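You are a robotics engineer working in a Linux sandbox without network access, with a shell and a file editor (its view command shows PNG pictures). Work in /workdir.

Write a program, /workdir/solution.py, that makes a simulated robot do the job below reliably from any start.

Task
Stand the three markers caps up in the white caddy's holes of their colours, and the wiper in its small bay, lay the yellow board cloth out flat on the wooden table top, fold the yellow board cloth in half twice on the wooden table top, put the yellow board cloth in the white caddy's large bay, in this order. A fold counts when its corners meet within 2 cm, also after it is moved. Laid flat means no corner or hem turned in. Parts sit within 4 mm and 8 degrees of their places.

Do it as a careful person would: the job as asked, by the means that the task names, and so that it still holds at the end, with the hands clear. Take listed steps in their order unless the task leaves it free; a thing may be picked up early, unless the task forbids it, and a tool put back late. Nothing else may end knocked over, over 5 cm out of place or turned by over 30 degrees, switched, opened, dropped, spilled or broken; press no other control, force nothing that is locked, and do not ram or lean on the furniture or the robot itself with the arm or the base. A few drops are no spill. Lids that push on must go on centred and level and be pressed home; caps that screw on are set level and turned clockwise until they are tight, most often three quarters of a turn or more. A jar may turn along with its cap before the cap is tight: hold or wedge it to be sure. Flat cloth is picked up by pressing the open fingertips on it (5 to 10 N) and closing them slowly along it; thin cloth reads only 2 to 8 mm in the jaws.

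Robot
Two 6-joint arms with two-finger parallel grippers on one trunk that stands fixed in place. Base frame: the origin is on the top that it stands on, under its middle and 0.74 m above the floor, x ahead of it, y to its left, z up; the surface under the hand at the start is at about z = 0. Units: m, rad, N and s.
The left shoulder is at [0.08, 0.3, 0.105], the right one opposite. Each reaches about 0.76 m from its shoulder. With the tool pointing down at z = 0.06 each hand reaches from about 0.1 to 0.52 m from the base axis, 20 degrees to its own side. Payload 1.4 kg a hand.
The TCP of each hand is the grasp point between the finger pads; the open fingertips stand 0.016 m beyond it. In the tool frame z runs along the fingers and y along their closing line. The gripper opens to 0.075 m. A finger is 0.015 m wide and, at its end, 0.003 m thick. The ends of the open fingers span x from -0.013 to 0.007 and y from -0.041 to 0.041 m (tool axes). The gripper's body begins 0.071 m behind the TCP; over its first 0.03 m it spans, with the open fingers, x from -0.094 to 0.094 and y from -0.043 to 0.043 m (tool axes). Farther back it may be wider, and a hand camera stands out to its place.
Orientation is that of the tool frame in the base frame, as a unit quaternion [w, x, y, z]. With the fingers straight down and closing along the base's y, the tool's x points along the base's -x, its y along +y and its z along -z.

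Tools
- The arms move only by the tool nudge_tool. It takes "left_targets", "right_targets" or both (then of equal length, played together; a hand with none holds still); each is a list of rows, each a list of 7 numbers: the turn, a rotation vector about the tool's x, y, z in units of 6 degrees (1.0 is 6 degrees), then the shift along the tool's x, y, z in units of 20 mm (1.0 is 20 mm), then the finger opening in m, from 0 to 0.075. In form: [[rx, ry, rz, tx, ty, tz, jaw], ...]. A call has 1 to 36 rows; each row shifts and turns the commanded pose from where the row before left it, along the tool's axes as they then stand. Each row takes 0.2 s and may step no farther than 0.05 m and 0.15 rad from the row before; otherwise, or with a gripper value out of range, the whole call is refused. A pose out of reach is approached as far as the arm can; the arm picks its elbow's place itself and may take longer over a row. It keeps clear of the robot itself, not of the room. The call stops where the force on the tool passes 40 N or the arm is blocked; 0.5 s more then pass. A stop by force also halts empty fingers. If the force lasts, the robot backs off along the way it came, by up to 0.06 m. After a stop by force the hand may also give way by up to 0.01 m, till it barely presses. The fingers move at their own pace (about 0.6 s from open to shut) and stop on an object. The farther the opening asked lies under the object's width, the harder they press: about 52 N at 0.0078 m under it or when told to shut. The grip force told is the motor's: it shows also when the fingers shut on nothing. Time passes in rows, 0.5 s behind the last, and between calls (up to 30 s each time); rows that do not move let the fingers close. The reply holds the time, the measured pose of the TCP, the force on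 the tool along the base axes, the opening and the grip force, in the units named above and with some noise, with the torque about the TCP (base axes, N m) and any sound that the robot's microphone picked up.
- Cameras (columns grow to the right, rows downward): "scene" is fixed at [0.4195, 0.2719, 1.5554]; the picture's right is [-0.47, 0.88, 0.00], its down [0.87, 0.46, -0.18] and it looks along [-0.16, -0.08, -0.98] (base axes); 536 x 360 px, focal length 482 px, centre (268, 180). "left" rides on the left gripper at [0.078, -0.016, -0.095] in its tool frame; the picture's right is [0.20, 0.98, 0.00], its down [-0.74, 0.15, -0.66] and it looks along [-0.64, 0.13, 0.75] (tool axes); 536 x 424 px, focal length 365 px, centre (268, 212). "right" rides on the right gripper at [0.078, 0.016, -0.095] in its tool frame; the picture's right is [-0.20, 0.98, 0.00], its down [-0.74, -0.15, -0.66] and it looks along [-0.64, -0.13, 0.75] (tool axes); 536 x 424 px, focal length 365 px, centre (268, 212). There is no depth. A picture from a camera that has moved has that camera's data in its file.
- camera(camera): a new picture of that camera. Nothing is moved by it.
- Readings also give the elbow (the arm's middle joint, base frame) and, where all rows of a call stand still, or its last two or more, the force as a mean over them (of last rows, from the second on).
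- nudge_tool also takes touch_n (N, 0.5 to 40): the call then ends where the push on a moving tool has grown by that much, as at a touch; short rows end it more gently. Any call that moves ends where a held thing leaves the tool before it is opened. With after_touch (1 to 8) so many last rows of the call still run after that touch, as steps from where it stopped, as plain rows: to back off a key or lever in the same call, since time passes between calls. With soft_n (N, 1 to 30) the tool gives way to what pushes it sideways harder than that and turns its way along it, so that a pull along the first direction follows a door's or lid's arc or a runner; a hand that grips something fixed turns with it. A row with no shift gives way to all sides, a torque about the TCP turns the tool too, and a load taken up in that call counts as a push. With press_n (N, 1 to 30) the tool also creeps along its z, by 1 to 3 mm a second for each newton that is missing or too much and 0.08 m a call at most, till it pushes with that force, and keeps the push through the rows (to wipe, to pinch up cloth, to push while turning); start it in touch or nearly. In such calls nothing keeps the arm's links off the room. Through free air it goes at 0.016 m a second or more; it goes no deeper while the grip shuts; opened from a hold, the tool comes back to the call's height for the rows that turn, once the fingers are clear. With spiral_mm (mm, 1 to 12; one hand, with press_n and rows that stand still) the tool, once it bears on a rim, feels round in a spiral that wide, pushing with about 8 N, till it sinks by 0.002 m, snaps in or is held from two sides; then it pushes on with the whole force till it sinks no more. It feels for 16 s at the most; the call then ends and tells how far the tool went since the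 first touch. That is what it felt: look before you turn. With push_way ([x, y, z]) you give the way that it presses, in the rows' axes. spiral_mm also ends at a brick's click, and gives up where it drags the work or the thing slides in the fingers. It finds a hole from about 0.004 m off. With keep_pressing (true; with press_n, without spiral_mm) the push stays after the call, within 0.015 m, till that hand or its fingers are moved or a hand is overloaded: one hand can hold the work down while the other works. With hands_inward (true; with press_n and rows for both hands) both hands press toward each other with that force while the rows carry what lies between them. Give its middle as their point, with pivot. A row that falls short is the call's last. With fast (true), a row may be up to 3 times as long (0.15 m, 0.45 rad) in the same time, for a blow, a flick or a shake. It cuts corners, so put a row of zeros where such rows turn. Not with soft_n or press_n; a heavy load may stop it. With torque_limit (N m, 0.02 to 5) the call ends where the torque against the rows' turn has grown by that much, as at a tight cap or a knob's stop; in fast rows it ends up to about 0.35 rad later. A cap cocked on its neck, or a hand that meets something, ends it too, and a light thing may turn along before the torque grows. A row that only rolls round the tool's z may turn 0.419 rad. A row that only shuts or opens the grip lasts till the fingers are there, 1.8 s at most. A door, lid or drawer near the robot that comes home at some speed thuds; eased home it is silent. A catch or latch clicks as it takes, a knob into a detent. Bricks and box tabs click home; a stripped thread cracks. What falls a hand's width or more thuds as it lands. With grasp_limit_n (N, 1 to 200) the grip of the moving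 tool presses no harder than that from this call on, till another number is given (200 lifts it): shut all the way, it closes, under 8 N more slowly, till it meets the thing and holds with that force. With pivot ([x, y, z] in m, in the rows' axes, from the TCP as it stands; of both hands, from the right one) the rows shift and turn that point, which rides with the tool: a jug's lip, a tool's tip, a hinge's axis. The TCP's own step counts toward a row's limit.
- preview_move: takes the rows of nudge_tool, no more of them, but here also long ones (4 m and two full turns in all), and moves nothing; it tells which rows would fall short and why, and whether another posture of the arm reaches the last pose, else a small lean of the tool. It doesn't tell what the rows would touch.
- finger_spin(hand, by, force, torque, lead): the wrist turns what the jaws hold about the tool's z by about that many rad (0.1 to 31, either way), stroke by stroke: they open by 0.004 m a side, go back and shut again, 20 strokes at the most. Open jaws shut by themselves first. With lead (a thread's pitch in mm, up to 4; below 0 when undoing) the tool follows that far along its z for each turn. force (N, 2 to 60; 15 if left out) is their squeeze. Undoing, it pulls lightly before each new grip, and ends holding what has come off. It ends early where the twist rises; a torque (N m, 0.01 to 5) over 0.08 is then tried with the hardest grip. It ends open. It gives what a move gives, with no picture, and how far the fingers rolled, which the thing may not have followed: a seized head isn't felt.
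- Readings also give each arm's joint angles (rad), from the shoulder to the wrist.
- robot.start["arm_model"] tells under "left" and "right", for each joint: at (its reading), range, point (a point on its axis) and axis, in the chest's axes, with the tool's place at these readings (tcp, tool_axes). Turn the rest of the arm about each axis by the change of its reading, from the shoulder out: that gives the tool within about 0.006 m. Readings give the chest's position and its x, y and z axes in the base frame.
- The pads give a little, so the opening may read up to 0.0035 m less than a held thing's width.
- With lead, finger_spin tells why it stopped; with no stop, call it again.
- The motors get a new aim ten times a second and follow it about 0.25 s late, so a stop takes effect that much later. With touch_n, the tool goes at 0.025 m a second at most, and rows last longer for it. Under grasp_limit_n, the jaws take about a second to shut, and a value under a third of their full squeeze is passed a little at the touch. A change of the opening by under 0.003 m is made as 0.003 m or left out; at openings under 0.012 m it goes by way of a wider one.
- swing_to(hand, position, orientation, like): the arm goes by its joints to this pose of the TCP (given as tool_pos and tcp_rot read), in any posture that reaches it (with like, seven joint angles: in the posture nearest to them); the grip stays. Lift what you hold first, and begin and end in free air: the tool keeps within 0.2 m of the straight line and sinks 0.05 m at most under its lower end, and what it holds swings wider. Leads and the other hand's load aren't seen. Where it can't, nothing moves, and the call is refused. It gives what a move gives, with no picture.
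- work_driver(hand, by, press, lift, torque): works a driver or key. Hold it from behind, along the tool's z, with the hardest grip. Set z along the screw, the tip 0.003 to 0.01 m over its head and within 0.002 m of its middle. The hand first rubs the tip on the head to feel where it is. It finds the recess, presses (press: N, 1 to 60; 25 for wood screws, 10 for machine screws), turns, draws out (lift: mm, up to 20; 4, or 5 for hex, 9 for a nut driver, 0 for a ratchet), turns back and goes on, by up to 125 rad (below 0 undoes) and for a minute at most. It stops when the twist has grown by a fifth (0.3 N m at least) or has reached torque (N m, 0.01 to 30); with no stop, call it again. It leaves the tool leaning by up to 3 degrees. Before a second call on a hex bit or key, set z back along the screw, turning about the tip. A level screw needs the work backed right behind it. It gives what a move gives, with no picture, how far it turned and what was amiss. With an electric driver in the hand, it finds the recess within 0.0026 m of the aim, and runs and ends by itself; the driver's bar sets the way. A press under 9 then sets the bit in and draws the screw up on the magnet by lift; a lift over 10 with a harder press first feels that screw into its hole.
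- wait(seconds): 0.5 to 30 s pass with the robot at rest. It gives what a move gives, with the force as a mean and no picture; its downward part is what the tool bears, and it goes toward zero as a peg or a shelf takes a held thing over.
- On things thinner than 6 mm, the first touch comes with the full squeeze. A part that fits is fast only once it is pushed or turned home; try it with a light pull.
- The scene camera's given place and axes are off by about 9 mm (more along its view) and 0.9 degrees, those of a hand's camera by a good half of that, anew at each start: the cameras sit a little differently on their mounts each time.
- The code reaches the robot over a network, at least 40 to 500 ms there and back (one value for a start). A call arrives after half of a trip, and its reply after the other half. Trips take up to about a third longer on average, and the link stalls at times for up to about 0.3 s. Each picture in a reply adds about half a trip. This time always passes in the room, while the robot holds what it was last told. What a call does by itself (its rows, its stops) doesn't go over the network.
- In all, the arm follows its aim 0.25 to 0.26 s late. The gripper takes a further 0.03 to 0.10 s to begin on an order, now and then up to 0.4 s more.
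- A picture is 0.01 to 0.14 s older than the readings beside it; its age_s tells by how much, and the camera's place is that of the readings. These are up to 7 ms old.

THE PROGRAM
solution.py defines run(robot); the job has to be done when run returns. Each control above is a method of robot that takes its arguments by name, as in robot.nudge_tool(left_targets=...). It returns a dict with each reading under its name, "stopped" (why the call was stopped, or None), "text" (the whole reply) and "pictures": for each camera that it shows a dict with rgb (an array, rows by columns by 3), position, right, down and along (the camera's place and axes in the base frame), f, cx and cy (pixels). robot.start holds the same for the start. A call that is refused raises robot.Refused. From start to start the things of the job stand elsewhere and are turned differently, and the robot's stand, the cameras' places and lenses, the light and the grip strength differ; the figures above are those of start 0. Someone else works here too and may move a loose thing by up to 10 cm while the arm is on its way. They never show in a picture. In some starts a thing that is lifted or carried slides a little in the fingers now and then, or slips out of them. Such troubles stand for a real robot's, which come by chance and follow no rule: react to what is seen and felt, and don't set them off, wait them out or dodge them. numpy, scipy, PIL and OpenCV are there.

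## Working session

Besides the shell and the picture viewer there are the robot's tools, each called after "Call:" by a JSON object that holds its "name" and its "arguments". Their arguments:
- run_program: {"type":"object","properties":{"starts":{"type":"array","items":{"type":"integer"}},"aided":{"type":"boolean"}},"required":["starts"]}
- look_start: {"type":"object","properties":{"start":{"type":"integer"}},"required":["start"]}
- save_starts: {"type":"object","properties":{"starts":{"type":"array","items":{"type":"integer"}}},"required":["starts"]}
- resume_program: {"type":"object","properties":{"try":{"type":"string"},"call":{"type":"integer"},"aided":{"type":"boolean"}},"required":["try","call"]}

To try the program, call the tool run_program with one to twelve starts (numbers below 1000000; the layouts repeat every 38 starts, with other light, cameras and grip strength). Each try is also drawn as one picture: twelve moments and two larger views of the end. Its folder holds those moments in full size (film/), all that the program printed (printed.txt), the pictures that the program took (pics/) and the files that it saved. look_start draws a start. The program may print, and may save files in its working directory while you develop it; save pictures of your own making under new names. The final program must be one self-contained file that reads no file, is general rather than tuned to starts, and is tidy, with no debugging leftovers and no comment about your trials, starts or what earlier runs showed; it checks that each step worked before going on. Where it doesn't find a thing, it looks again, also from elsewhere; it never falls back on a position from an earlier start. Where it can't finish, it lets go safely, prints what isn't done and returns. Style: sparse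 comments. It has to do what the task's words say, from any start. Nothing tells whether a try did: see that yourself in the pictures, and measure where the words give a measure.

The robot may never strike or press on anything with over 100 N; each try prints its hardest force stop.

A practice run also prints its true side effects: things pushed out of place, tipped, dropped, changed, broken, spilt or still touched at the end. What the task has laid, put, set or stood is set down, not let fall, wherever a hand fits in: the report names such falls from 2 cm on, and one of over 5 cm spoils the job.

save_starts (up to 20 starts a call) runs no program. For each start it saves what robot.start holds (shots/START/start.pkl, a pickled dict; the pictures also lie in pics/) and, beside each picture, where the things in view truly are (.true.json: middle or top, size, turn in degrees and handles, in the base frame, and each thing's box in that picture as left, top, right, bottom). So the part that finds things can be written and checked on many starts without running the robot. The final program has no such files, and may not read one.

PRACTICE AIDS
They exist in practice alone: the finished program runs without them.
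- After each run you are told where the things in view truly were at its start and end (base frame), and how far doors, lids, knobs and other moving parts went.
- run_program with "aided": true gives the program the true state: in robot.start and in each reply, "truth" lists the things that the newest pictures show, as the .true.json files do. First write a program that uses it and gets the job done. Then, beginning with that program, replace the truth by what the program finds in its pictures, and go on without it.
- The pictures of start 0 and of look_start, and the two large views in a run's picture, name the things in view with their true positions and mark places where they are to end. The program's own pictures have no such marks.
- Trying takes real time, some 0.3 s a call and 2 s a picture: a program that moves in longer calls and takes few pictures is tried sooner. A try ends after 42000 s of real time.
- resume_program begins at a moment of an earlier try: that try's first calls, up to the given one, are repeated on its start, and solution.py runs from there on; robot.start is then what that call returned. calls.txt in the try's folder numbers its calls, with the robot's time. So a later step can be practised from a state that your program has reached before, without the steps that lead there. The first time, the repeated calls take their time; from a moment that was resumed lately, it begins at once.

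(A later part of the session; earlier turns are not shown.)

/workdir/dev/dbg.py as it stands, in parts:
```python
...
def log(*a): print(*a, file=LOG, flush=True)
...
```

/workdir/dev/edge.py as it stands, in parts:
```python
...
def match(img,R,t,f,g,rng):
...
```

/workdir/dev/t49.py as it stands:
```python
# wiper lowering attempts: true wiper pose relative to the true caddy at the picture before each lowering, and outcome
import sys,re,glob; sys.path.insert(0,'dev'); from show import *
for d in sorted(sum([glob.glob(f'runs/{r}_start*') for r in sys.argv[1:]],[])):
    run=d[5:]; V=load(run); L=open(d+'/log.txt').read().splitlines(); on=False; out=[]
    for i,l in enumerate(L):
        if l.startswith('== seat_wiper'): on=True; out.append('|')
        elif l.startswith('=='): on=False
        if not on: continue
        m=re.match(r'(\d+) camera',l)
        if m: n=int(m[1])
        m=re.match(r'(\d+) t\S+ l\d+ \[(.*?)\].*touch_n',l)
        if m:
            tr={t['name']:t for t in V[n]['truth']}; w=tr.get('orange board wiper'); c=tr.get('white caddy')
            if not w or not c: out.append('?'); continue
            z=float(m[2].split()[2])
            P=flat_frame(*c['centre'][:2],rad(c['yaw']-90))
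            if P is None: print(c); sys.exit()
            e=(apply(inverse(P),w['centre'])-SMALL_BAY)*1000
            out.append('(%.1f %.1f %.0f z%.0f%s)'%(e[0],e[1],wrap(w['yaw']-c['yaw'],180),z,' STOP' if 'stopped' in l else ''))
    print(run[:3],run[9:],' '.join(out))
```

View /workdir/view/b.png

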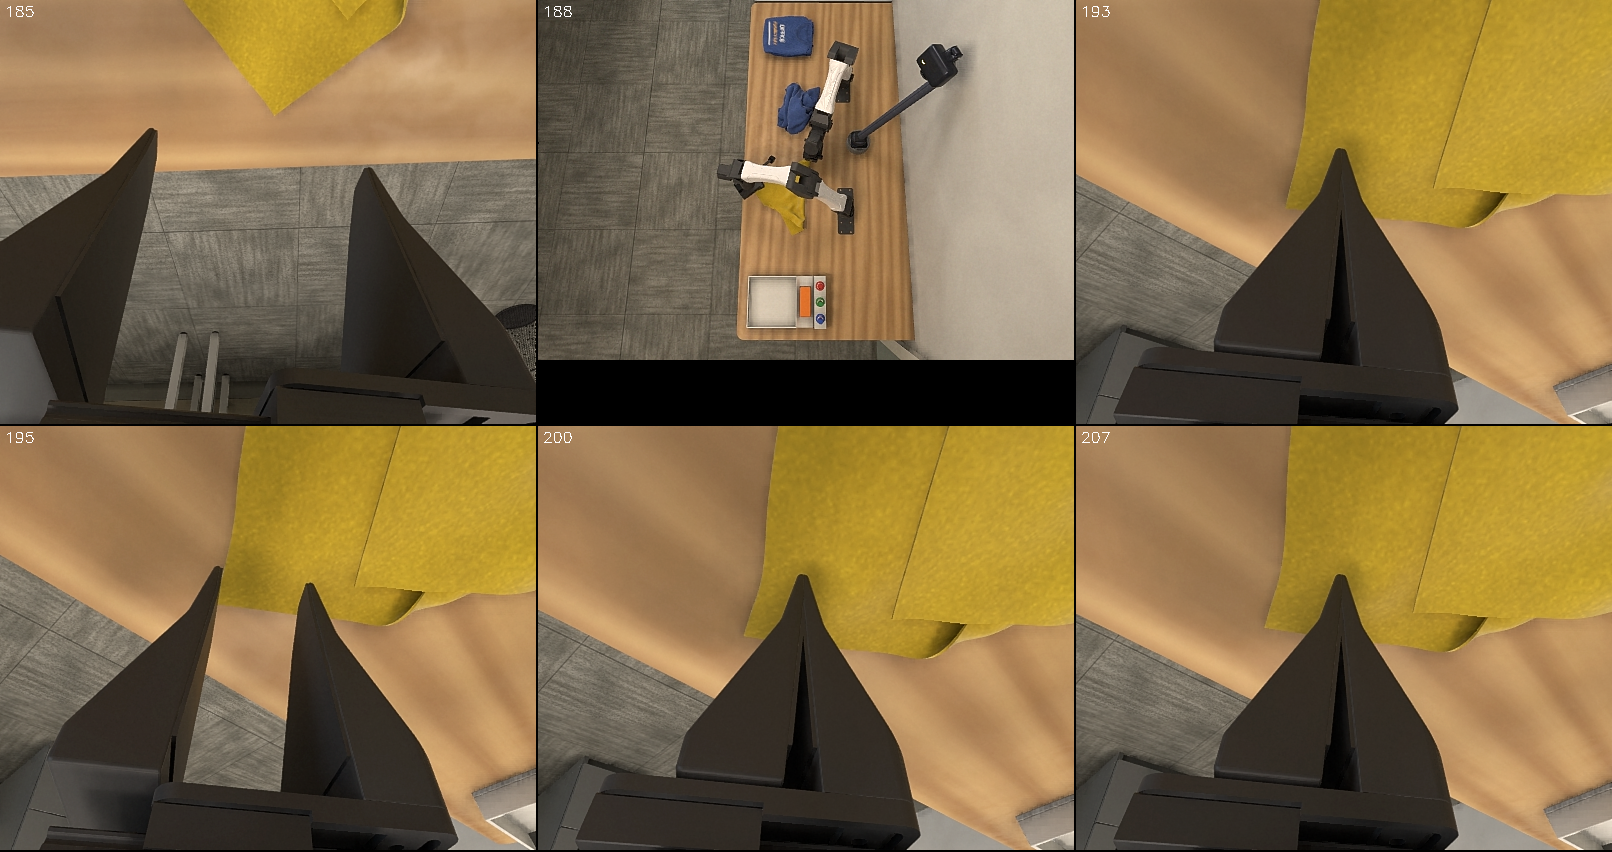

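View /workdir/view/a.png

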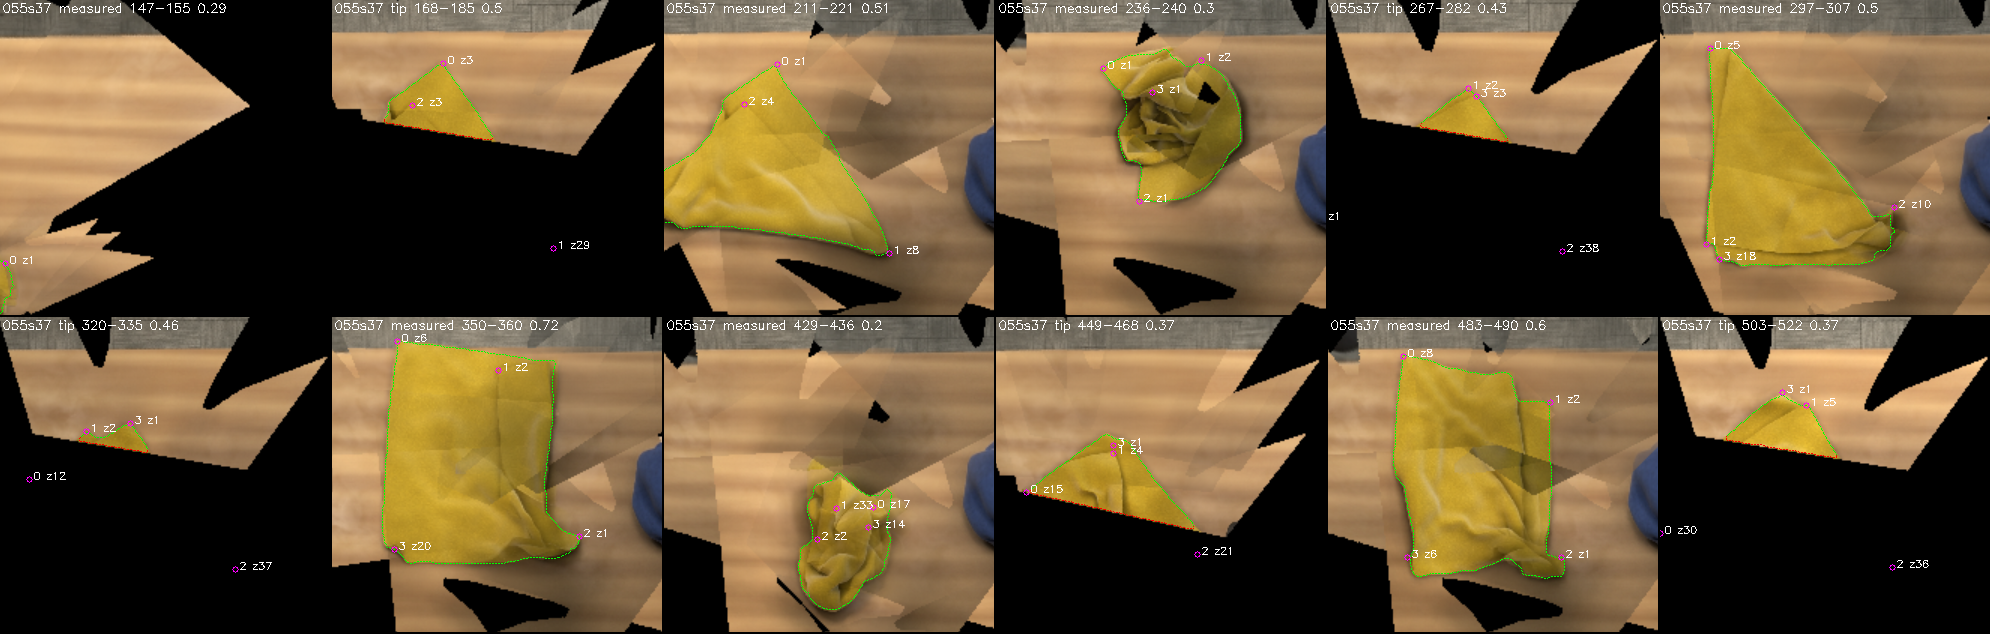

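```bash
cd /workdir; cat dev/exp_s1.py; ls dev/t*.py | tr '\n' ' '; head -3 dev/t4[0-2].py dev/t3[5-9].py; python -c "import mujoco" 2>&1 | tail -1; nproc
```

```text
import random, os
random.seed(os.urandom(8))
def draw_variant():
    c = random.choice
    V.update(press=c([4, 7]), rows=c([1, 4]), inset=c([0.018, 0.018, 0.03, 0.045]), depth=(c([.012, .016, .02, .024]), c([.012, .016, .02, .024])), tilt=(c([0, 4, 8]), c([0, 4, 8])), taut=c([0.0, 0.008]))
_take_hem = Cloth.take_hem
def take_hem(self, quad, side):
    draw_variant(); log('VARIANT', dict(V, side=side))
    return _take_hem(self, quad, side)
Cloth.take_hem = take_hem
_is_flat = Cloth.is_flat
LAYS = []
_lay = Cloth.lay
def lay(self, *a):
    _lay(self, *a); LAYS.append(1); V.update(press=7, rows=1)
Cloth.lay = lay
def is_flat(self, quad):
    log('  flat?', _is_flat(self, quad), 'handy?', self.is_handy(quad))
    return (len(LAYS) >= 5 or self.body.reply['clock'] > 560) and quad.measures(CLOTH_SIDE, CLOTH_SIDE, 0.035, 0.025)
Cloth.is_flat = is_flat
_measure = Hands.measure
def measure(self, *a):
    if self.body.reply['clock'] > 760: raise Failed('time')
    return _measure(self, *a)
Hands.measure = measure
run = guarded(run)
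dev/t1.py dev/t10.py dev/t11.py dev/t12.py dev/t13.py dev/t14.py dev/t15.py dev/t16.py dev/t17.py dev/t18.py dev/t19.py dev/t2.py dev/t20.py dev/t21.py dev/t22.py dev/t3.py dev/t30.py dev/t31.py dev/t32.py dev/t33.py dev/t34.py dev/t35.py dev/t4.py dev/t40.py dev/t41.py dev/t42.py dev/t43.py dev/t44.py dev/t45.py dev/t46.py dev/t47.py dev/t48.py dev/t49.py dev/t5.py dev/t6.py dev/t7.py dev/t8.py dev/t9.py dev/tops.py ==> dev/t40.py <==
import sys; sys.path.insert(0,'dev'); from tops import *
run='052_start21'
ms=moments(run); k,ns,t=ms[0]; print(ns,t)

==> dev/t41.py <==
import re,glob,sys
rows=[]
for d in sorted(glob.glob('runs/052_start*')):

==> dev/t42.py <==
import re,glob,sys,numpy as np
for d in sorted(glob.glob('runs/052_start*')):
    L=open(d+'/log.txt').read().splitlines(); cur=None; pos={}; W={}

==> dev/t35.py <==
import sys; sys.path.insert(0,'dev')
from show import *
import glob
2
```

```bash
cd /workdir; cat dev/t41.py; python dev/t41.py | cut -c1-150 | head -130
```

```text
import re,glob,sys
rows=[]
for d in sorted(glob.glob('runs/052_start*')):
    L=open(d+'/log.txt').read().splitlines(); V=None; k=0
    for i,l in enumerate(L):
        if l.startswith('VARIANT'): V=eval(l[8:]); k=0
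        elif l.startswith('==') and 'take_hem' not in l: V=None
        elif V and 'TRUTH closed' in l:
            j=i-1
            while ' camera ' in L[j]: j-=1
            ws=re.findall(r'([lr])3 \[([^\]]*)\] w(-?[\d.]+)',L[j]); n=L[j].split()[0]
            # roll & force in pressing row
            jj=j-1
            while 'press_n' in L[jj-1]: jj-=1
            pr=dict((a,(f,r,z)) for a,z,f,r in re.findall(r'([lr])2 \[[^\]]* ([-\d.]+) *\] w[\d.]+ g\d+ f(-?\d+) roll(-?[\d.]+)',L[jj]))
            for a,p,w in ws:
                q=0 if a=='l' else 1
                rows.append((V['depth'][q],V['tilt'][q],V['press'],V['rows'],V['inset'],V['side'],a,k,float(w),d[-2:],n,pr.get(a)))
            k+=1
for r in sorted(rows):
    if r[7]==0: print(*r)
print('retries',[ (r[0],r[1],r[8]) for r in sorted(rows) if r[7]>0])
0.012 0 4 1 0.018 2 l 0 0.0 22 372 ('4', '0.0', '17.3')
0.012 0 4 1 0.018 2 r 0 0.0 22 313 ('4', '-0.3', '15.')
0.012 0 4 1 0.045 2 l 0 0.0 25 283 ('5', '0.3', '18.3')
0.012 0 7 1 0.045 0 l 0 1.9 31 460 ('9', '-0.1', '19.4')
0.012 0 7 4 0.045 2 l 0 0.0 29 409 ('6', '-0.0', '16.5')
0.012 4 4 1 0.03 0 r 0 2.2 22 352 ('6', '-4.1', '17.')
0.012 4 4 4 0.018 0 l 0 1.9 30 317 ('7', '4.6', '18.')
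0.012 4 4 4 0.018 2 r 0 0.0 28 257 ('5', '3.4', '15.3')
0.012 4 4 4 0.045 0 r 0 0.0 28 315 ('6', '-4.2', '19.')
0.012 4 7 1 0.018 2 r 0 0.0 25 345 ('6', '3.9', '15.9')
0.012 4 7 4 0.03 0 r 0 1.7 28 288 ('7', '-3.9', '17.8')
0.012 8 4 1 0.03 0 l 0 1.7 22 352 ('7', '8.0', '19.3')
0.012 8 4 4 0.018 0 l 0 0.0 31 423 ('7', '8.2', '20.4')
0.012 8 4 4 0.018 0 r 0 1.9 30 317 ('6', '-8.2', '19.4')
0.012 8 7 1 0.018 0 r 0 1.7 22 417 ('7', '-8.0', '16.4')
0.012 8 7 4 0.018 0 r 0 1.6 32 376 ('7', '-8.0', '18.7')
0.016 0 4 1 0.018 2 l 0 0.0 22 313 ('6', '0.2', '17.4')
0.016 0 4 1 0.018 2 r 0 0.0 22 372 ('4', '-0.5', '14.6')
0.016 0 4 1 0.045 0 l 0 1.8 32 350 ('7', '0.2', '20.7')
0.016 0 4 1 0.045 2 r 0 0.0 25 283 ('4', '-0.3', '17.')
0.016 0 7 4 0.018 2 l 0 0.0 24 492 ('5', '0.3', '15.2')
0.016 4 4 4 0.018 0 r 0 2.6 25 322 ('6', '-4.5', '18.5')
0.016 4 4 4 0.018 2 l 0 1.5 32 326 ('5', '-4.1', '17.5')
0.016 4 7 1 0.018 2 l 0 0.0 28 218 ('6', '-3.8', '16.9')
0.016 4 7 4 0.018 0 r 0 1.5 30 291 ('6', '-3.8', '18.4')
0.016 4 7 4 0.018 2 r 0 0.0 32 452 ('6', '4.1', '16.1')
0.016 8 7 1 0.045 0 l 0 0.6 29 450 ('10', '7.5', '20.8')
0.02 0 4 1 0.045 2 l 0 0.0 26 212 ('5', '-0.1', '17.4')
0.02 0 7 1 0.045 0 l 0 1.9 30 269 ('10', '-0.1', '18.5')
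0.02 0 7 4 0.018 2 l 0 0.0 32 452 ('8', '-0.1', '17.5')
0.02 0 7 4 0.03 0 r 0 2.2 25 390 ('7', '-0.4', '18.3')
0.02 4 4 4 0.018 2 l 0 2.1 32 286 ('4', '-3.8', '17.2')
0.02 4 7 1 0.018 0 l 0 1.7 22 417 ('7', '4.0', '18.6')
0.02 4 7 1 0.018 2 r 0 1.7 28 218 ('5', '4.0', '15.7')
0.02 4 7 4 0.018 0 l 0 0.7 32 376 ('11', '3.8', '21.7')
0.02 4 7 4 0.018 2 r 0 1.9 24 492 ('5', '4.3', '15.5')
0.02 8 4 4 0.018 0 r 0 7.4 31 423 ('5', '-8.1', '19.2')
0.02 8 4 4 0.018 2 l 0 1.7 28 257 ('3', '-7.4', '18.1')
0.024 0 4 1 0.018 2 l 0 0.0 30 237 ('7', '-0.2', '17.7')
0.024 0 4 1 0.045 0 r 0 2.0 32 350 ('6', '-0.2', '17.5')
0.024 0 4 4 0.018 2 r 0 0.4 32 326 ('2', '-0.7', '16.7')
0.024 0 7 1 0.018 2 l 0 0.0 30 198 ('8', '-0.1', '17.4')
0.024 0 7 1 0.045 0 r 0 0.0 29 450 ('6', '-0.1', '18.1')
0.024 0 7 1 0.045 0 r 0 2.8 31 460 ('9', '-0.1', '18.9')
0.024 0 7 4 0.018 0 l 0 2.2 30 291 ('9', '0.1', '18.2')
0.024 4 4 1 0.018 2 r 0 0.7 30 237 ('4', '3.9', '15.5')
0.024 4 4 1 0.045 0 l 0 2.5 22 437 ('7', '4.1', '19.7')
0.024 4 4 1 0.045 0 r 0 2.0 22 437 ('5', '-4.1', '16.4')
0.024 4 4 1 0.045 2 r 0 1.5 26 212 ('4', '3.8', '15.')
0.024 4 4 4 0.018 0 l 0 2.7 25 322 ('7', '3.7', '20.4')
0.024 4 7 1 0.018 2 l 0 1.8 25 345 ('5', '-4.4', '18.1')
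0.024 4 7 1 0.018 2 r 0 1.9 30 198 ('5', '4.2', '15.5')
0.024 4 7 1 0.045 0 l 0 1.7 28 352 ('10', '4.1', '20.4')
0.024 4 7 1 0.045 0 r 0 2.0 28 352 ('7', '-3.9', '17.9')
0.024 4 7 4 0.03 0 l 0 0.8 25 390 ('9', '4.0', '21.5')
0.024 8 4 4 0.018 2 r 0 1.6 32 286 ('4', '8.2', '17.6')
0.024 8 4 4 0.045 0 l 0 2.0 28 315 ('8', '7.7', '21.2')
0.024 8 7 1 0.045 0 r 0 1.5 30 269 ('7', '-8.0', '19.7')
0.024 8 7 4 0.03 0 l 0 1.7 28 288 ('9', '7.9', '21.4')
0.024 8 7 4 0.045 2 r 0 0.0 29 409 ('5', '7.2', '17.1')
retries [(0.012, 0, 0.0), (0.012, 0, 0.0), (0.012, 0, 0.0), (0.012, 0, 0.0), (0.012, 0, 0.0), (0.012, 0, 0.0), (0.012, 0, 0.0), (0.012, 0, 0.0), (0.01
```

```bash
cd /workdir; cat dev/src/a_base.py | sed -n 95,230p
```

```text
def shifted(pose, shift):
    return frame(pose[:3, 3] + shift, pose[:3, :3])


def blend(a, b, share):
    turn = rotvec(a[:3, :3].T @ b[:3, :3])
    return frame(a[:3, 3] + share * (b[:3, 3] - a[:3, 3]), a[:3, :3] @ rot(share * turn))


def pointing(position, yaw, lean=0.0):
    """Tool pose with the fingers down, leaning forward along yaw; the jaws close across yaw."""
    return frame(position, rot(yaw * UP) @ rot([0, -lean, 0]) @ DOWN)


class Camera:
    def __init__(self, pose, picture):
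        self.pose, self.f = pose, picture["f"]
        self.centre = np.array([picture["cx"], picture["cy"]]) - 0.5
        self.position = pose[:3, 3]

    def project(self, points):
        local = (np.asarray(points, float) - self.position) @ self.pose[:3, :3]
        return local[..., :2] / np.maximum(local[..., 2:], 1e-3) * self.f + self.centre

    def rays(self, pixels):
        flat = (np.asarray(pixels, float) - self.centre) / self.f
        return np.concatenate([flat, np.ones_like(flat[..., :1])], -1) @ self.pose[:3, :3].T

    def on_plane(self, pixels, z):
        rays = self.rays(pixels)
        return self.position + rays * (z - self.position[2]) / np.minimum(rays[..., 2:], -1e-3)


def given_pose(picture):
    axes = np.array([picture["right"], picture["down"], picture["along"]]).T
    return frame(picture["position"], nearest_rotation(axes))


class Arm:
    """Kinematics of one arm. Its offsets (six of the joints, three of the base) and its camera mount get calibrated."""

    def __init__(self, side, start):
        model, chest = start["arm_model"][side], np.array(start["chest position"])
        self.side = side
        self.at = np.array(model["at"])[JOINTS]
        self.limits = np.array(model["range"])[JOINTS]
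        self.points = np.array(model["point"])[JOINTS] + chest
        self.axes = np.array([unit(a) for a in np.array(model["axis"])[JOINTS]])
        self.home = frame(model["tcp"] + chest, nearest_rotation(np.array(model["tool_axes"]).T))
        self.base = at_height(self.points[0], 0.0)
        self.offsets = np.zeros(9)
        self.jaw = start[side + "_width"]
        self.load = np.zeros((0, 3))
        self.read(start)
        self.given_mount = inverse(self.read_pose) @ given_pose(start["pictures"][side])
        self.mount = self.given_mount

    def read(self, reply):
        w, x, y, z = reply[self.side + "_tcp_rot"]
        self.read_pose = frame(reply[self.side + "_tool_pos"], Rotation.from_quat([x, y, z, w]).as_matrix())
        self.joints = np.array(reply[self.side + "_joint angles"])[JOINTS]
        self.width, self.squeeze = reply[self.side + "_width"], reply[self.side + "_grasp_force"]

    def links(self, joints, offsets):
        pose, points, axes = frame(offsets[6:], np.eye(3)), [], []
        for point, axis, angle in zip(self.points, self.axes, joints + offsets[:6] - self.at):
            points.append(apply(pose, point))
            axes.append(pose[:3, :3] @ axis)
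            turn = rot(axis * angle)
            pose = pose @ frame(point - turn @ point, turn)
        return pose @ self.home, np.array(points), np.array(axes)

    def forward(self, joints):
        """The tool's pose as it is read at these joint readings."""
        return self.links(joints, np.zeros(9))[0]

    def true_pose(self, joints):
        return self.links(joints, self.offsets)[0]

    def skeleton(self, joints):
        """Points along the links, the hand and its camera."""
        pose, points, _ = self.links(joints, self.offsets)
        bends = np.r_[points, apply(pose, [[0, 0, -0.1], [0.1, 0, -0.11], [0, 0, -0.09], [0, 0, -0.02]])]
        return np.concatenate([np.linspace(a, b, int(distance(a, b) / 0.025) + 2) for a, b in zip(bends, bends[1:])])

    def correction(self, joints, offsets=None):
        return self.links(joints, self.offsets if offsets is None else offsets)[0] @ inverse(self.forward(joints))

    @property
    def pose(self):
        return self.correction(self.joints) @ self.read_pose

    @property
    def position(self):
        return self.pose[:3, 3]

    def solve(self, goal, seed=None, margin=0.02):
        """Joint readings that put the true tool at the goal, or None."""
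        if seed is None:
            toward = bearing(goal[:3, 3] - self.base) * self.axes[0, 2]
            seed = [toward, 0.5, 1.4, 1.2, 1.57, 0.0]
        joints, sizes = np.array(seed, float), [np.inf] * 4
        for _ in range(40):
            pose, points, axes = self.links(joints, self.offsets)
            error = np.r_[goal[:3, 3] - pose[:3, 3], 0.3 * rotvec(goal[:3, :3] @ pose[:3, :3].T)]
            sizes.append(np.linalg.norm(error))
            if sizes[-1] < 1e-4:
                return joints
            if sizes[-1] > 0.9 * sizes[-5]:
                break
            jacobian = np.c_[np.cross(axes, pose[:3, 3] - points), 0.3 * axes].T
            step = np.linalg.solve(jacobian.T @ jacobian + 2e-5 * np.eye(6), jacobian.T @ error)
            step *= min(1.0, 0.5 / np.abs(step).max())
            joints = np.clip(joints + step, self.limits[:, 0] + margin, self.limits[:, 1] - margin)
        return None

    def within_reach(self, goal, seed=None, margin=0.05):
        """The goal, leaning away from the arm's base (or back) by as little as it takes to reach it."""
        across = np.cross(unit(at_height(goal[:3, 3], 0.0) - self.base), UP)
        for lean in rad([0, 4, 8, 12, 16, 20, -8, 25, 30, -16, 36, 42, 50, 60, 70]):
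            pose = frame(goal[:3, 3], rot(across * lean) @ goal[:3, :3])
            if self.solve(pose, seed, margin) is not None:
                return pose
        raise Setback(f"the {self.side} hand cannot reach {np.round(goal[:3, 3], 2)}")

    def trace(self, poses, joints):
        """Joint readings along straight lines through the poses."""
        route, count = [], 4 if len(poses) < 5 else 1
        for a, b in zip(poses, poses[1:]):
            for k in range(count):
                joints = self.solve(blend(a, b, (k + 1) / count), joints, margin=-0.03)
                if joints is None:
                    raise Setback(f"the {self.side} hand cannot reach {np.round(b[:3, 3], 2)}")
                route.append(joints)
        return route
```

```bash
cd /workdir; cat > dev/t50.py <<'E'
import re,glob,sys
for d in sorted(glob.glob(f'runs/{sys.argv[1]}_start*')):
    out=[]
    for l in open(d+'/log.txt'):
        m=re.match(r'== (\w+) call (\d+)',l)
        if m and m[1] in('unfurl','lay','fold_once','fold_again','stow','set_down'): out.append({'unfurl':'U','lay':'L','fold_once':'F1','fold_again':'F2','stow':'S','set_down':'x'}[m[1]])
        m=re.match(r'VARIANT .*\'side\': (\d)',l)
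        if m: out.append('s'+m[1])
        m=re.match(r'\s*TRUTH measured (.*)',l)
        if m and eval(m[1]): out.append('[%d]'%(100*eval(m[1])[1]))
    print(d[-7:],' '.join(out))
E
python dev/t50.py 052; python dev/tops.py 1.2 052_start21:0-260:m 052_start22:0-300:m 052_start24:0-300:m 052_start25:0-280:m 052_start26:0-260:m 052_start27:0-260:m 052_start29:0-300:m 052_start31:0-300:m 052_start32:0-300:m
```

```text
start21 [28] U x [23] U x [23] U x [24] U x [26] U L [54] U x [18] U x [23] U x [17] U x x
start22 [28] U x [20] U L [47] U L [85] s2 x [85] s2 x [88] s0 L [86] s2 x [91] s2 x [91] s0 L [89] F1 s0 x
start23 [28] U x [30] U x [35] U x x
start24 [28] U x [24] U x [24] U x [19] U L [59] U x [28] U x [31] U x [22] U L x [21] U L [81] s2 x x
start25 [28] U x [24] U L [84] s2 x [84] s2 x [90] s0 L [95] s2 L [98] s2 x [98] F1 s0 [60] U x [39] U x [27] U L x
start26 [28] U x [32] U L [84] s2 L x [40] U x [40] U x [41] U L [30] U x [24] U x [28] U x [16] U L [52] U L x
start27 [28] U x x [28] U x x [39] U x [21] U L x [35] U x [37] U x [26] U x [20] U x [20] U x [20] U x [13] U x [14] U x [14] U L x
start28 [28] U L [81] s2 L [99] s2 x [99] s0 L [100] F1 s0 x [100] F1 s0 [53] F2 [28] S [28]
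start29 [28] U x [30] U x [20] U x [20] U x [20] U L [93] s2 x [97] F1 s0 x
start30 [28] U L [81] s2 L [98] s2 L [98] s0 L [100] s0 L [100] F1 s0 [50] F2 x [50] F2 [26] S [26]
start31 [28] U L [42] U L [71] s0 x [71] s0 L x
start32 [28] U L [82] s2 L [100] s2 x [100] s2 x [99] s0 L [98] F1 s0 [56] U L [97] s2 x x
```

View /workdir/view/a.png

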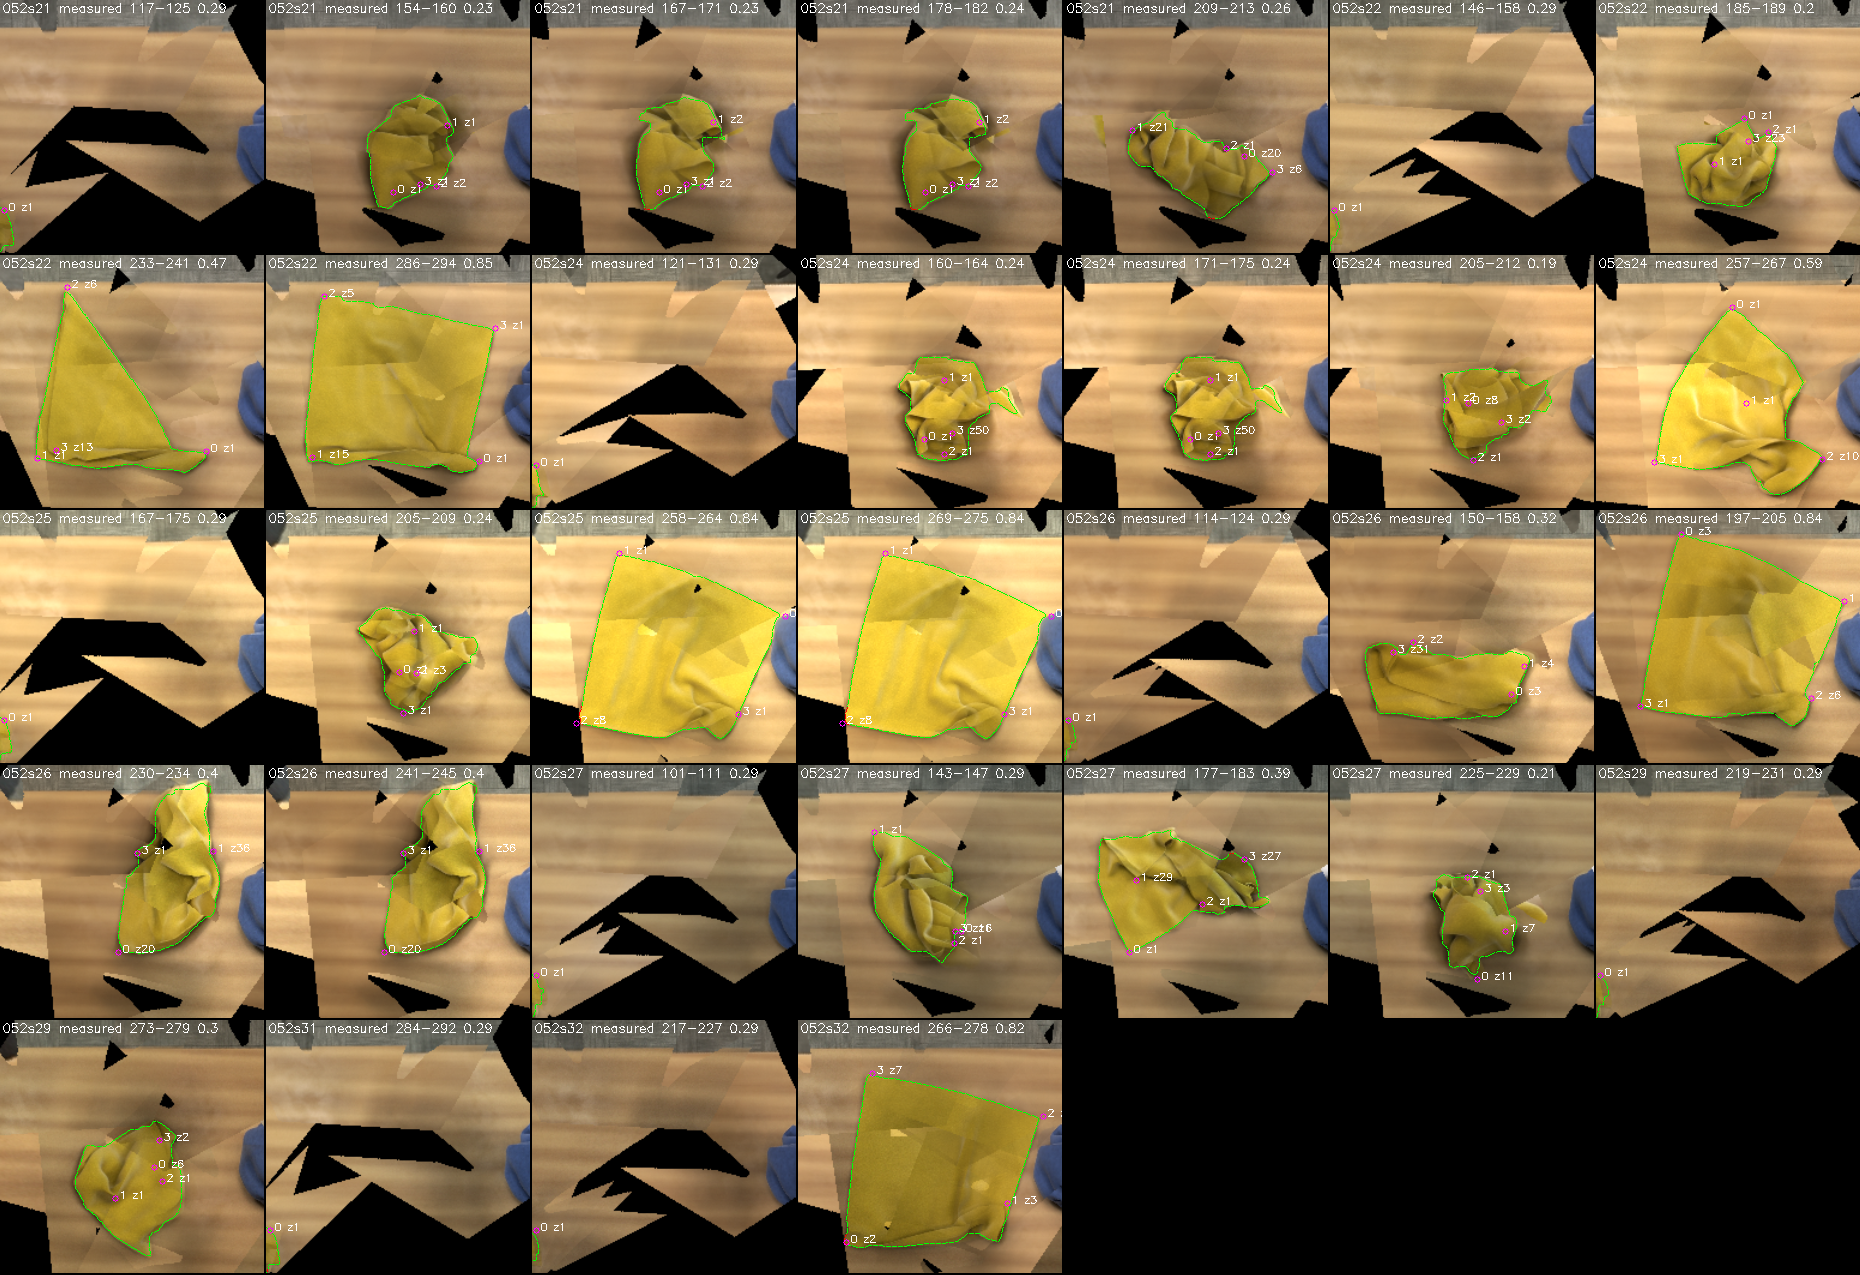

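```bash
cd /workdir; grep -n "SMALL_BAY\|LARGE_BAY =\|WIPER_HALF =\|WIPER_HALF," dev/src/d_things.py; cat dev/ed.py; cat dev/dry2.py | head -80; python dev/t49.py 052 053 | tail -50
```

```text
6:SMALL_BAY = np.array([-0.0729, 0.0, BAY_FLOOR])
20:WIPER_HALF = np.array([0.056, 0.021])
87:    half = np.r_[WIPER_HALF, (WIPER_TOP - FELT_TOP) / 2] - WIPER_ROUNDING
def path(p): return '/workdir/dev/' + (p if p.endswith('.py') else 'src/' + p + '.py')
def sub(p,a,b):
    p=path(p); s=open(p).read(); assert s.count(a)==1,(p,a,s.count(a)); open(p,'w').write(s.replace(a,b))
def between(p,a,b,new):
    p=path(p); s=open(p).read(); assert s.count(a)==1,(p,a,s.count(a)); i=s.index(a); j=s.index(b,i) if b else len(s); open(p,'w').write(s[:i]+new+s[j:])
import sys,pickle; sys.path.insert(0,'dev'); import lib; from lib import *
np.set_printoptions(linewidth=200, suppress=True, precision=3)
OUT=Outline
class Fake:
    def __init__(s): s.start=pickle.load(open('/workdir/runs/011_start3/start.pkl','rb'))
b=Bench(Fake()); body=b.body; L,R=b.left,b.right
def gap(): return np.linalg.norm(L.skeleton(L.joints)[:,None]-R.skeleton(R.joints),axis=2).min()
def selfgap(a):
    P=a.forward(a.joints); pts=apply(P,[[0.1,0,-0.11],[0.08,0,-0.07],[0,0,-0.07],[-0.05,0,-0.07]]); sk=a.skeleton(a.joints)[:14]; sk=np.r_[sk,[a.base+0.02*UP]]
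    return np.linalg.norm(pts[:,None]-sk,axis=2).min()
def play(paths, openings=None, **o):
    g=9; sg=9
    for k in range(len(next(iter(paths.values())))):
        for a,path in paths.items():
            q=a.solve(path[k],a.joints,margin=-0.05)
            if q is None: print('   no IK',a.side,path[k][:3,3]); continue
            a.joints=q; sg=min(sg,selfgap(a))
        g=min(g,gap())
    for a in paths:
        a.read_pose=a.forward(a.joints); a.width=.002
        if openings is not None: a.jaw*=openings[-1]
    print('  rows',k+1,'gap %.3f self %.3f'%(g,sg),*[(a.side[0],(tips_of(a)*1000).astype(int).tolist(),np.degrees(a.joints).astype(int).tolist(),int(np.degrees(np.linalg.norm(tilt_of(a))))) for a in paths])
body.play=play
Hands.look=lambda s,a=None:None
class O:
    def __init__(s,*a): pass
    def edge(s,p,*a): return p
    def left_behind(s,*a): return 0
    def apex(s,*a): return None
lib.Outline=O
class Vw:
    def __init__(s): s.camera=Camera(R.pose@R.mount,dict(f=365,cx=268,cy=212))
Hands.look=lambda s,a=None:Vw()
Bench.look=lambda s,a=None:None; Bench.caddy_in=lambda s,v:None
TIPZ=0.2; FLAP=0
def fake_tip(view,line):
    t=at_height(tips_of(L),TIPZ)+[0.01,0.01,0]; e=view.camera.position; print('   tip px',view.camera.project(t),'eye',e); 
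    if t[2]<e[2]: t[2]=e[2]-.003
    return t,0.03*abs(np.sin(bearing(t-e)-FLAP))+.004
lib.hanging_tip=fake_tip; L.squeeze=R.squeeze=20
P=lambda *a:np.array(a,float)
def poly(c):
    o=OUT.__new__(OUT); c=np.array(c); o.points=np.concatenate([np.linspace(a,b,int(distance(a,b)/.002),endpoint=False) for a,b in zip(c,np.roll(c,-1,0))])
    o.share=cv2.contourArea(np.float32(c[:,:2]))/CLOTH_SIDE**2; o.found=True; o.seen=np.ones(len(o.points),bool); return o
if __name__=='__main__':
    c=Cloth(b); c.spot=P(.333,.122,0); c.table_edge=.5; b.caddy=flat_frame(.303,.665,0); H=c.hands
    body.park(L,R); H.look_at({L:P(.42,.2,0),R:P(.3,-.06,0)})
    body.posts=[at_height(p,.139) for p in apply(b.caddy,HOLES)]
    def ft(arm,way,near):
        H.look_at({arm:near}); return Corner(near,[(near,heading(rad(211))),(near,heading(rad(121)))])
    H.find_tip=ft
    print('unfurl'); c.unfurl(poly([P(.315,.405,0),P(.2,.53,0),P(.08,.46,0),P(.19,.33,0)][::-1]),AHEAD)
    for TIPZ,FLAP in ((0.15,rad(0)),(.15,rad(110)),(0.3,rad(0)),(0.34,rad(110))):
        body.park(L,R); L.jaw=0; H.carry({L:[(c.spot+[.025,0,.56],-.5,UPRIGHT)]}); print('catch',TIPZ); H.catch(R,tips_of(L)); print('yaw',np.degrees(yaw_of(R)))
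        reach=heading(rad(80))*.12; middles=[(.43,.19,.34),(.57,.18,.32)]
        H.carry({L:[(m+reach,0.0,UPRIGHT) for m in middles],R:[(m-reach,rad(80),toward(heading(1.2),rad(25))) for m in middles]},.2); print('set_down'); c.set_down()
    print('measure'); H.look_around(square_at(c.spot-.03*AHEAD,.23,.26)); o=poly(square_at(c.spot)[::-1]); q=o.quad(AHEAD)
    print('relay'); c.spread(o,q,0)
    print('fold1'); c.fold_once(q); print('measure'); H.look_around(list(q.corners[2:]-.08*AHEAD),-.1); s=poly(square_at(c.spot+AHEAD*.074,.148)).quad(AHEAD); print('fold2'); c.fold_again(s)
    print('stow'); c.stow(poly(square_at(c.spot+AHEAD*.074-LEFT*.074,.148,.148)).quad(AHEAD))
052 21 | (-2.1 1.0 0 z36)
052 22 | (-3.1 1.0 1 z47 STOP) (-1.1 1.0 1 z36)
052 23 | (-1.1 1.0 1 z45 STOP) (-0.1 0.0 1 z46 STOP) (-1.1 1.0 1 z36)
052 24 | (-0.1 -2.0 0 z62 STOP) (-0.1 -1.0 1 z58)
052 25 | (-1.1 -3.0 0 z48 STOP) (-2.1 -3.0 1 z47 STOP) (-0.1 -2.0 1 z47 STOP) (-1.1 -3.0 1 z47 STOP) (-0.1 -4.0 0 z48 STOP) (-0.1 -3.0 0 z48 STOP) | (-0.1 -2.0 1 z51 STOP) (-1.1 -2.0 0 z44)
052 26 | (0.9 -3.0 1 z47 STOP) (-1.1 -1.0 1 z41)
052 27 | (-3.1 0.0 0 z38)
052 28 | (-2.1 -1.0 1 z36)
052 29 | (0.9 1.0 1 z48 STOP) (-0.1 0.0 1 z47 STOP) (-0.1 -1.0 1 z48 STOP) (-0.1 0.0 1 z47 STOP) (-0.1 -1.0 0 z48 STOP) | (0.9 -1.0 0 z48 STOP) (0.9 0.0 1 z47 STOP) (0.9 -1.0 1 z48 STOP) (-0.1 -1.0 0 z48 STOP) | (0.9 -1.0 0 z38)
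052 30 | (-1.1 0.0 1 z37)
052 31 | (1.9 -3.0 0 z47 STOP) (-0.1 -2.0 1 z47 STOP) (-0.1 -1.0 1 z47 STOP) (0.9 -2.0 0 z47 STOP) (0.9 0.0 1 z46 STOP) | (1.9 -2.0 0 z47 STOP) (0.9 -1.0 0 z47 STOP) (1.9 -1.0 0 z47 STOP) (-0.1 -2.0 0 z47 STOP) (0.9 -2.0 1 z46 STOP) | (2.9 -2.0 1 z44 STOP) (0.9 -2.0 1 z44 STOP) (0.9 -2.0 0 z44 STOP) (-0.1 -1.0 1 z44 STOP) | (1.9 -2.0 0 z48 STOP) (-0.1 0.0 0 z37)
052 32 | (-0.1 -3.0 0 z47 STOP) (-2.1 -2.0 0 z46 STOP) | (-2.1 -1.0 1 z47 STOP) (0.9 -3.0 0 z47 STOP) (-0.1 -3.0 0 z47 STOP) (0.9 -3.0 0 z47 STOP) | (-1.1 -2.0 0 z44 STOP) (-2.1 -3.0 1 z38)
053 33 | (-2.1 2.0 0 z38)
053 34 | (-0.1 -3.0 0 z45 STOP) (-2.1 -1.0 0 z35)
053 35 | (-1.1 0.0 1 z50 STOP) (-0.1 -1.0 0 z50 STOP) (0.9 -1.0 0 z50 STOP) (-0.1 -1.0 0 z39)
053 36 | (-1.1 -4.0 0 z48 STOP) (-1.1 -3.0 1 z41)
053 37 | (-0.1 -2.0 0 z45 STOP) (-1.1 -3.0 0 z45 STOP) (-1.1 -3.0 1 z45 STOP) (-1.1 -3.0 0 z45 STOP) (-2.1 1.0 1 z36)
053 38 | | (0.9 0.0 0 z49 STOP) (0.9 -1.0 0 z49 STOP) (-1.1 -1.0 1 z49 STOP) (-1.1 0.0 1 z48 STOP) (-0.1 -2.0 1 z50 STOP) | (-0.1 -1.7 0 z45 STOP) (1.9 -1.8 1 z45 STOP) (-0.1 -1.7 1 z44 STOP) (-0.1 -0.7 1 z45 STOP) (1.9 -1.8 1 z44 STOP) | (0.8 -1.5 0 z45 STOP) (-0.2 -0.5 0 z44 STOP) (-0.2 -0.5 0 z44 STOP) | | (0.8 -1.5 1 z49 STOP) (0.8 -1.5 0 z49 STOP) (-0.2 -1.4 1 z49 STOP)
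053 39 | (-1.1 0.0 0 z36)
053 40 | (-2.1 0.0 1 z35)
053 41 | (-2.1 1.0 0 z44 STOP) (-2.1 2.0 0 z35)
053 42 | (0.9 -1.0 0 z37)
053 43 | (-1.1 -3.0 0 z46 STOP) (-3.1 -2.0 1 z39)
053 44 | (0.9 -2.0 0 z46 STOP) (-1.1 -3.0 0 z46 STOP) (0.9 -2.0 0 z45 STOP) (-1.1 -2.0 1 z46 STOP) (-0.1 -1.0 1 z45 STOP) | (0.9 -3.0 0 z46 STOP) (-0.1 -2.0 0 z46 STOP) (1.9 -3.0 1 z45 STOP) (-0.1 -3.0 0 z45 STOP) | (-0.1 -3.0 1 z44 STOP) (-0.1 -3.0 1 z44 STOP) (-0.1 -2.0 0 z36)
```

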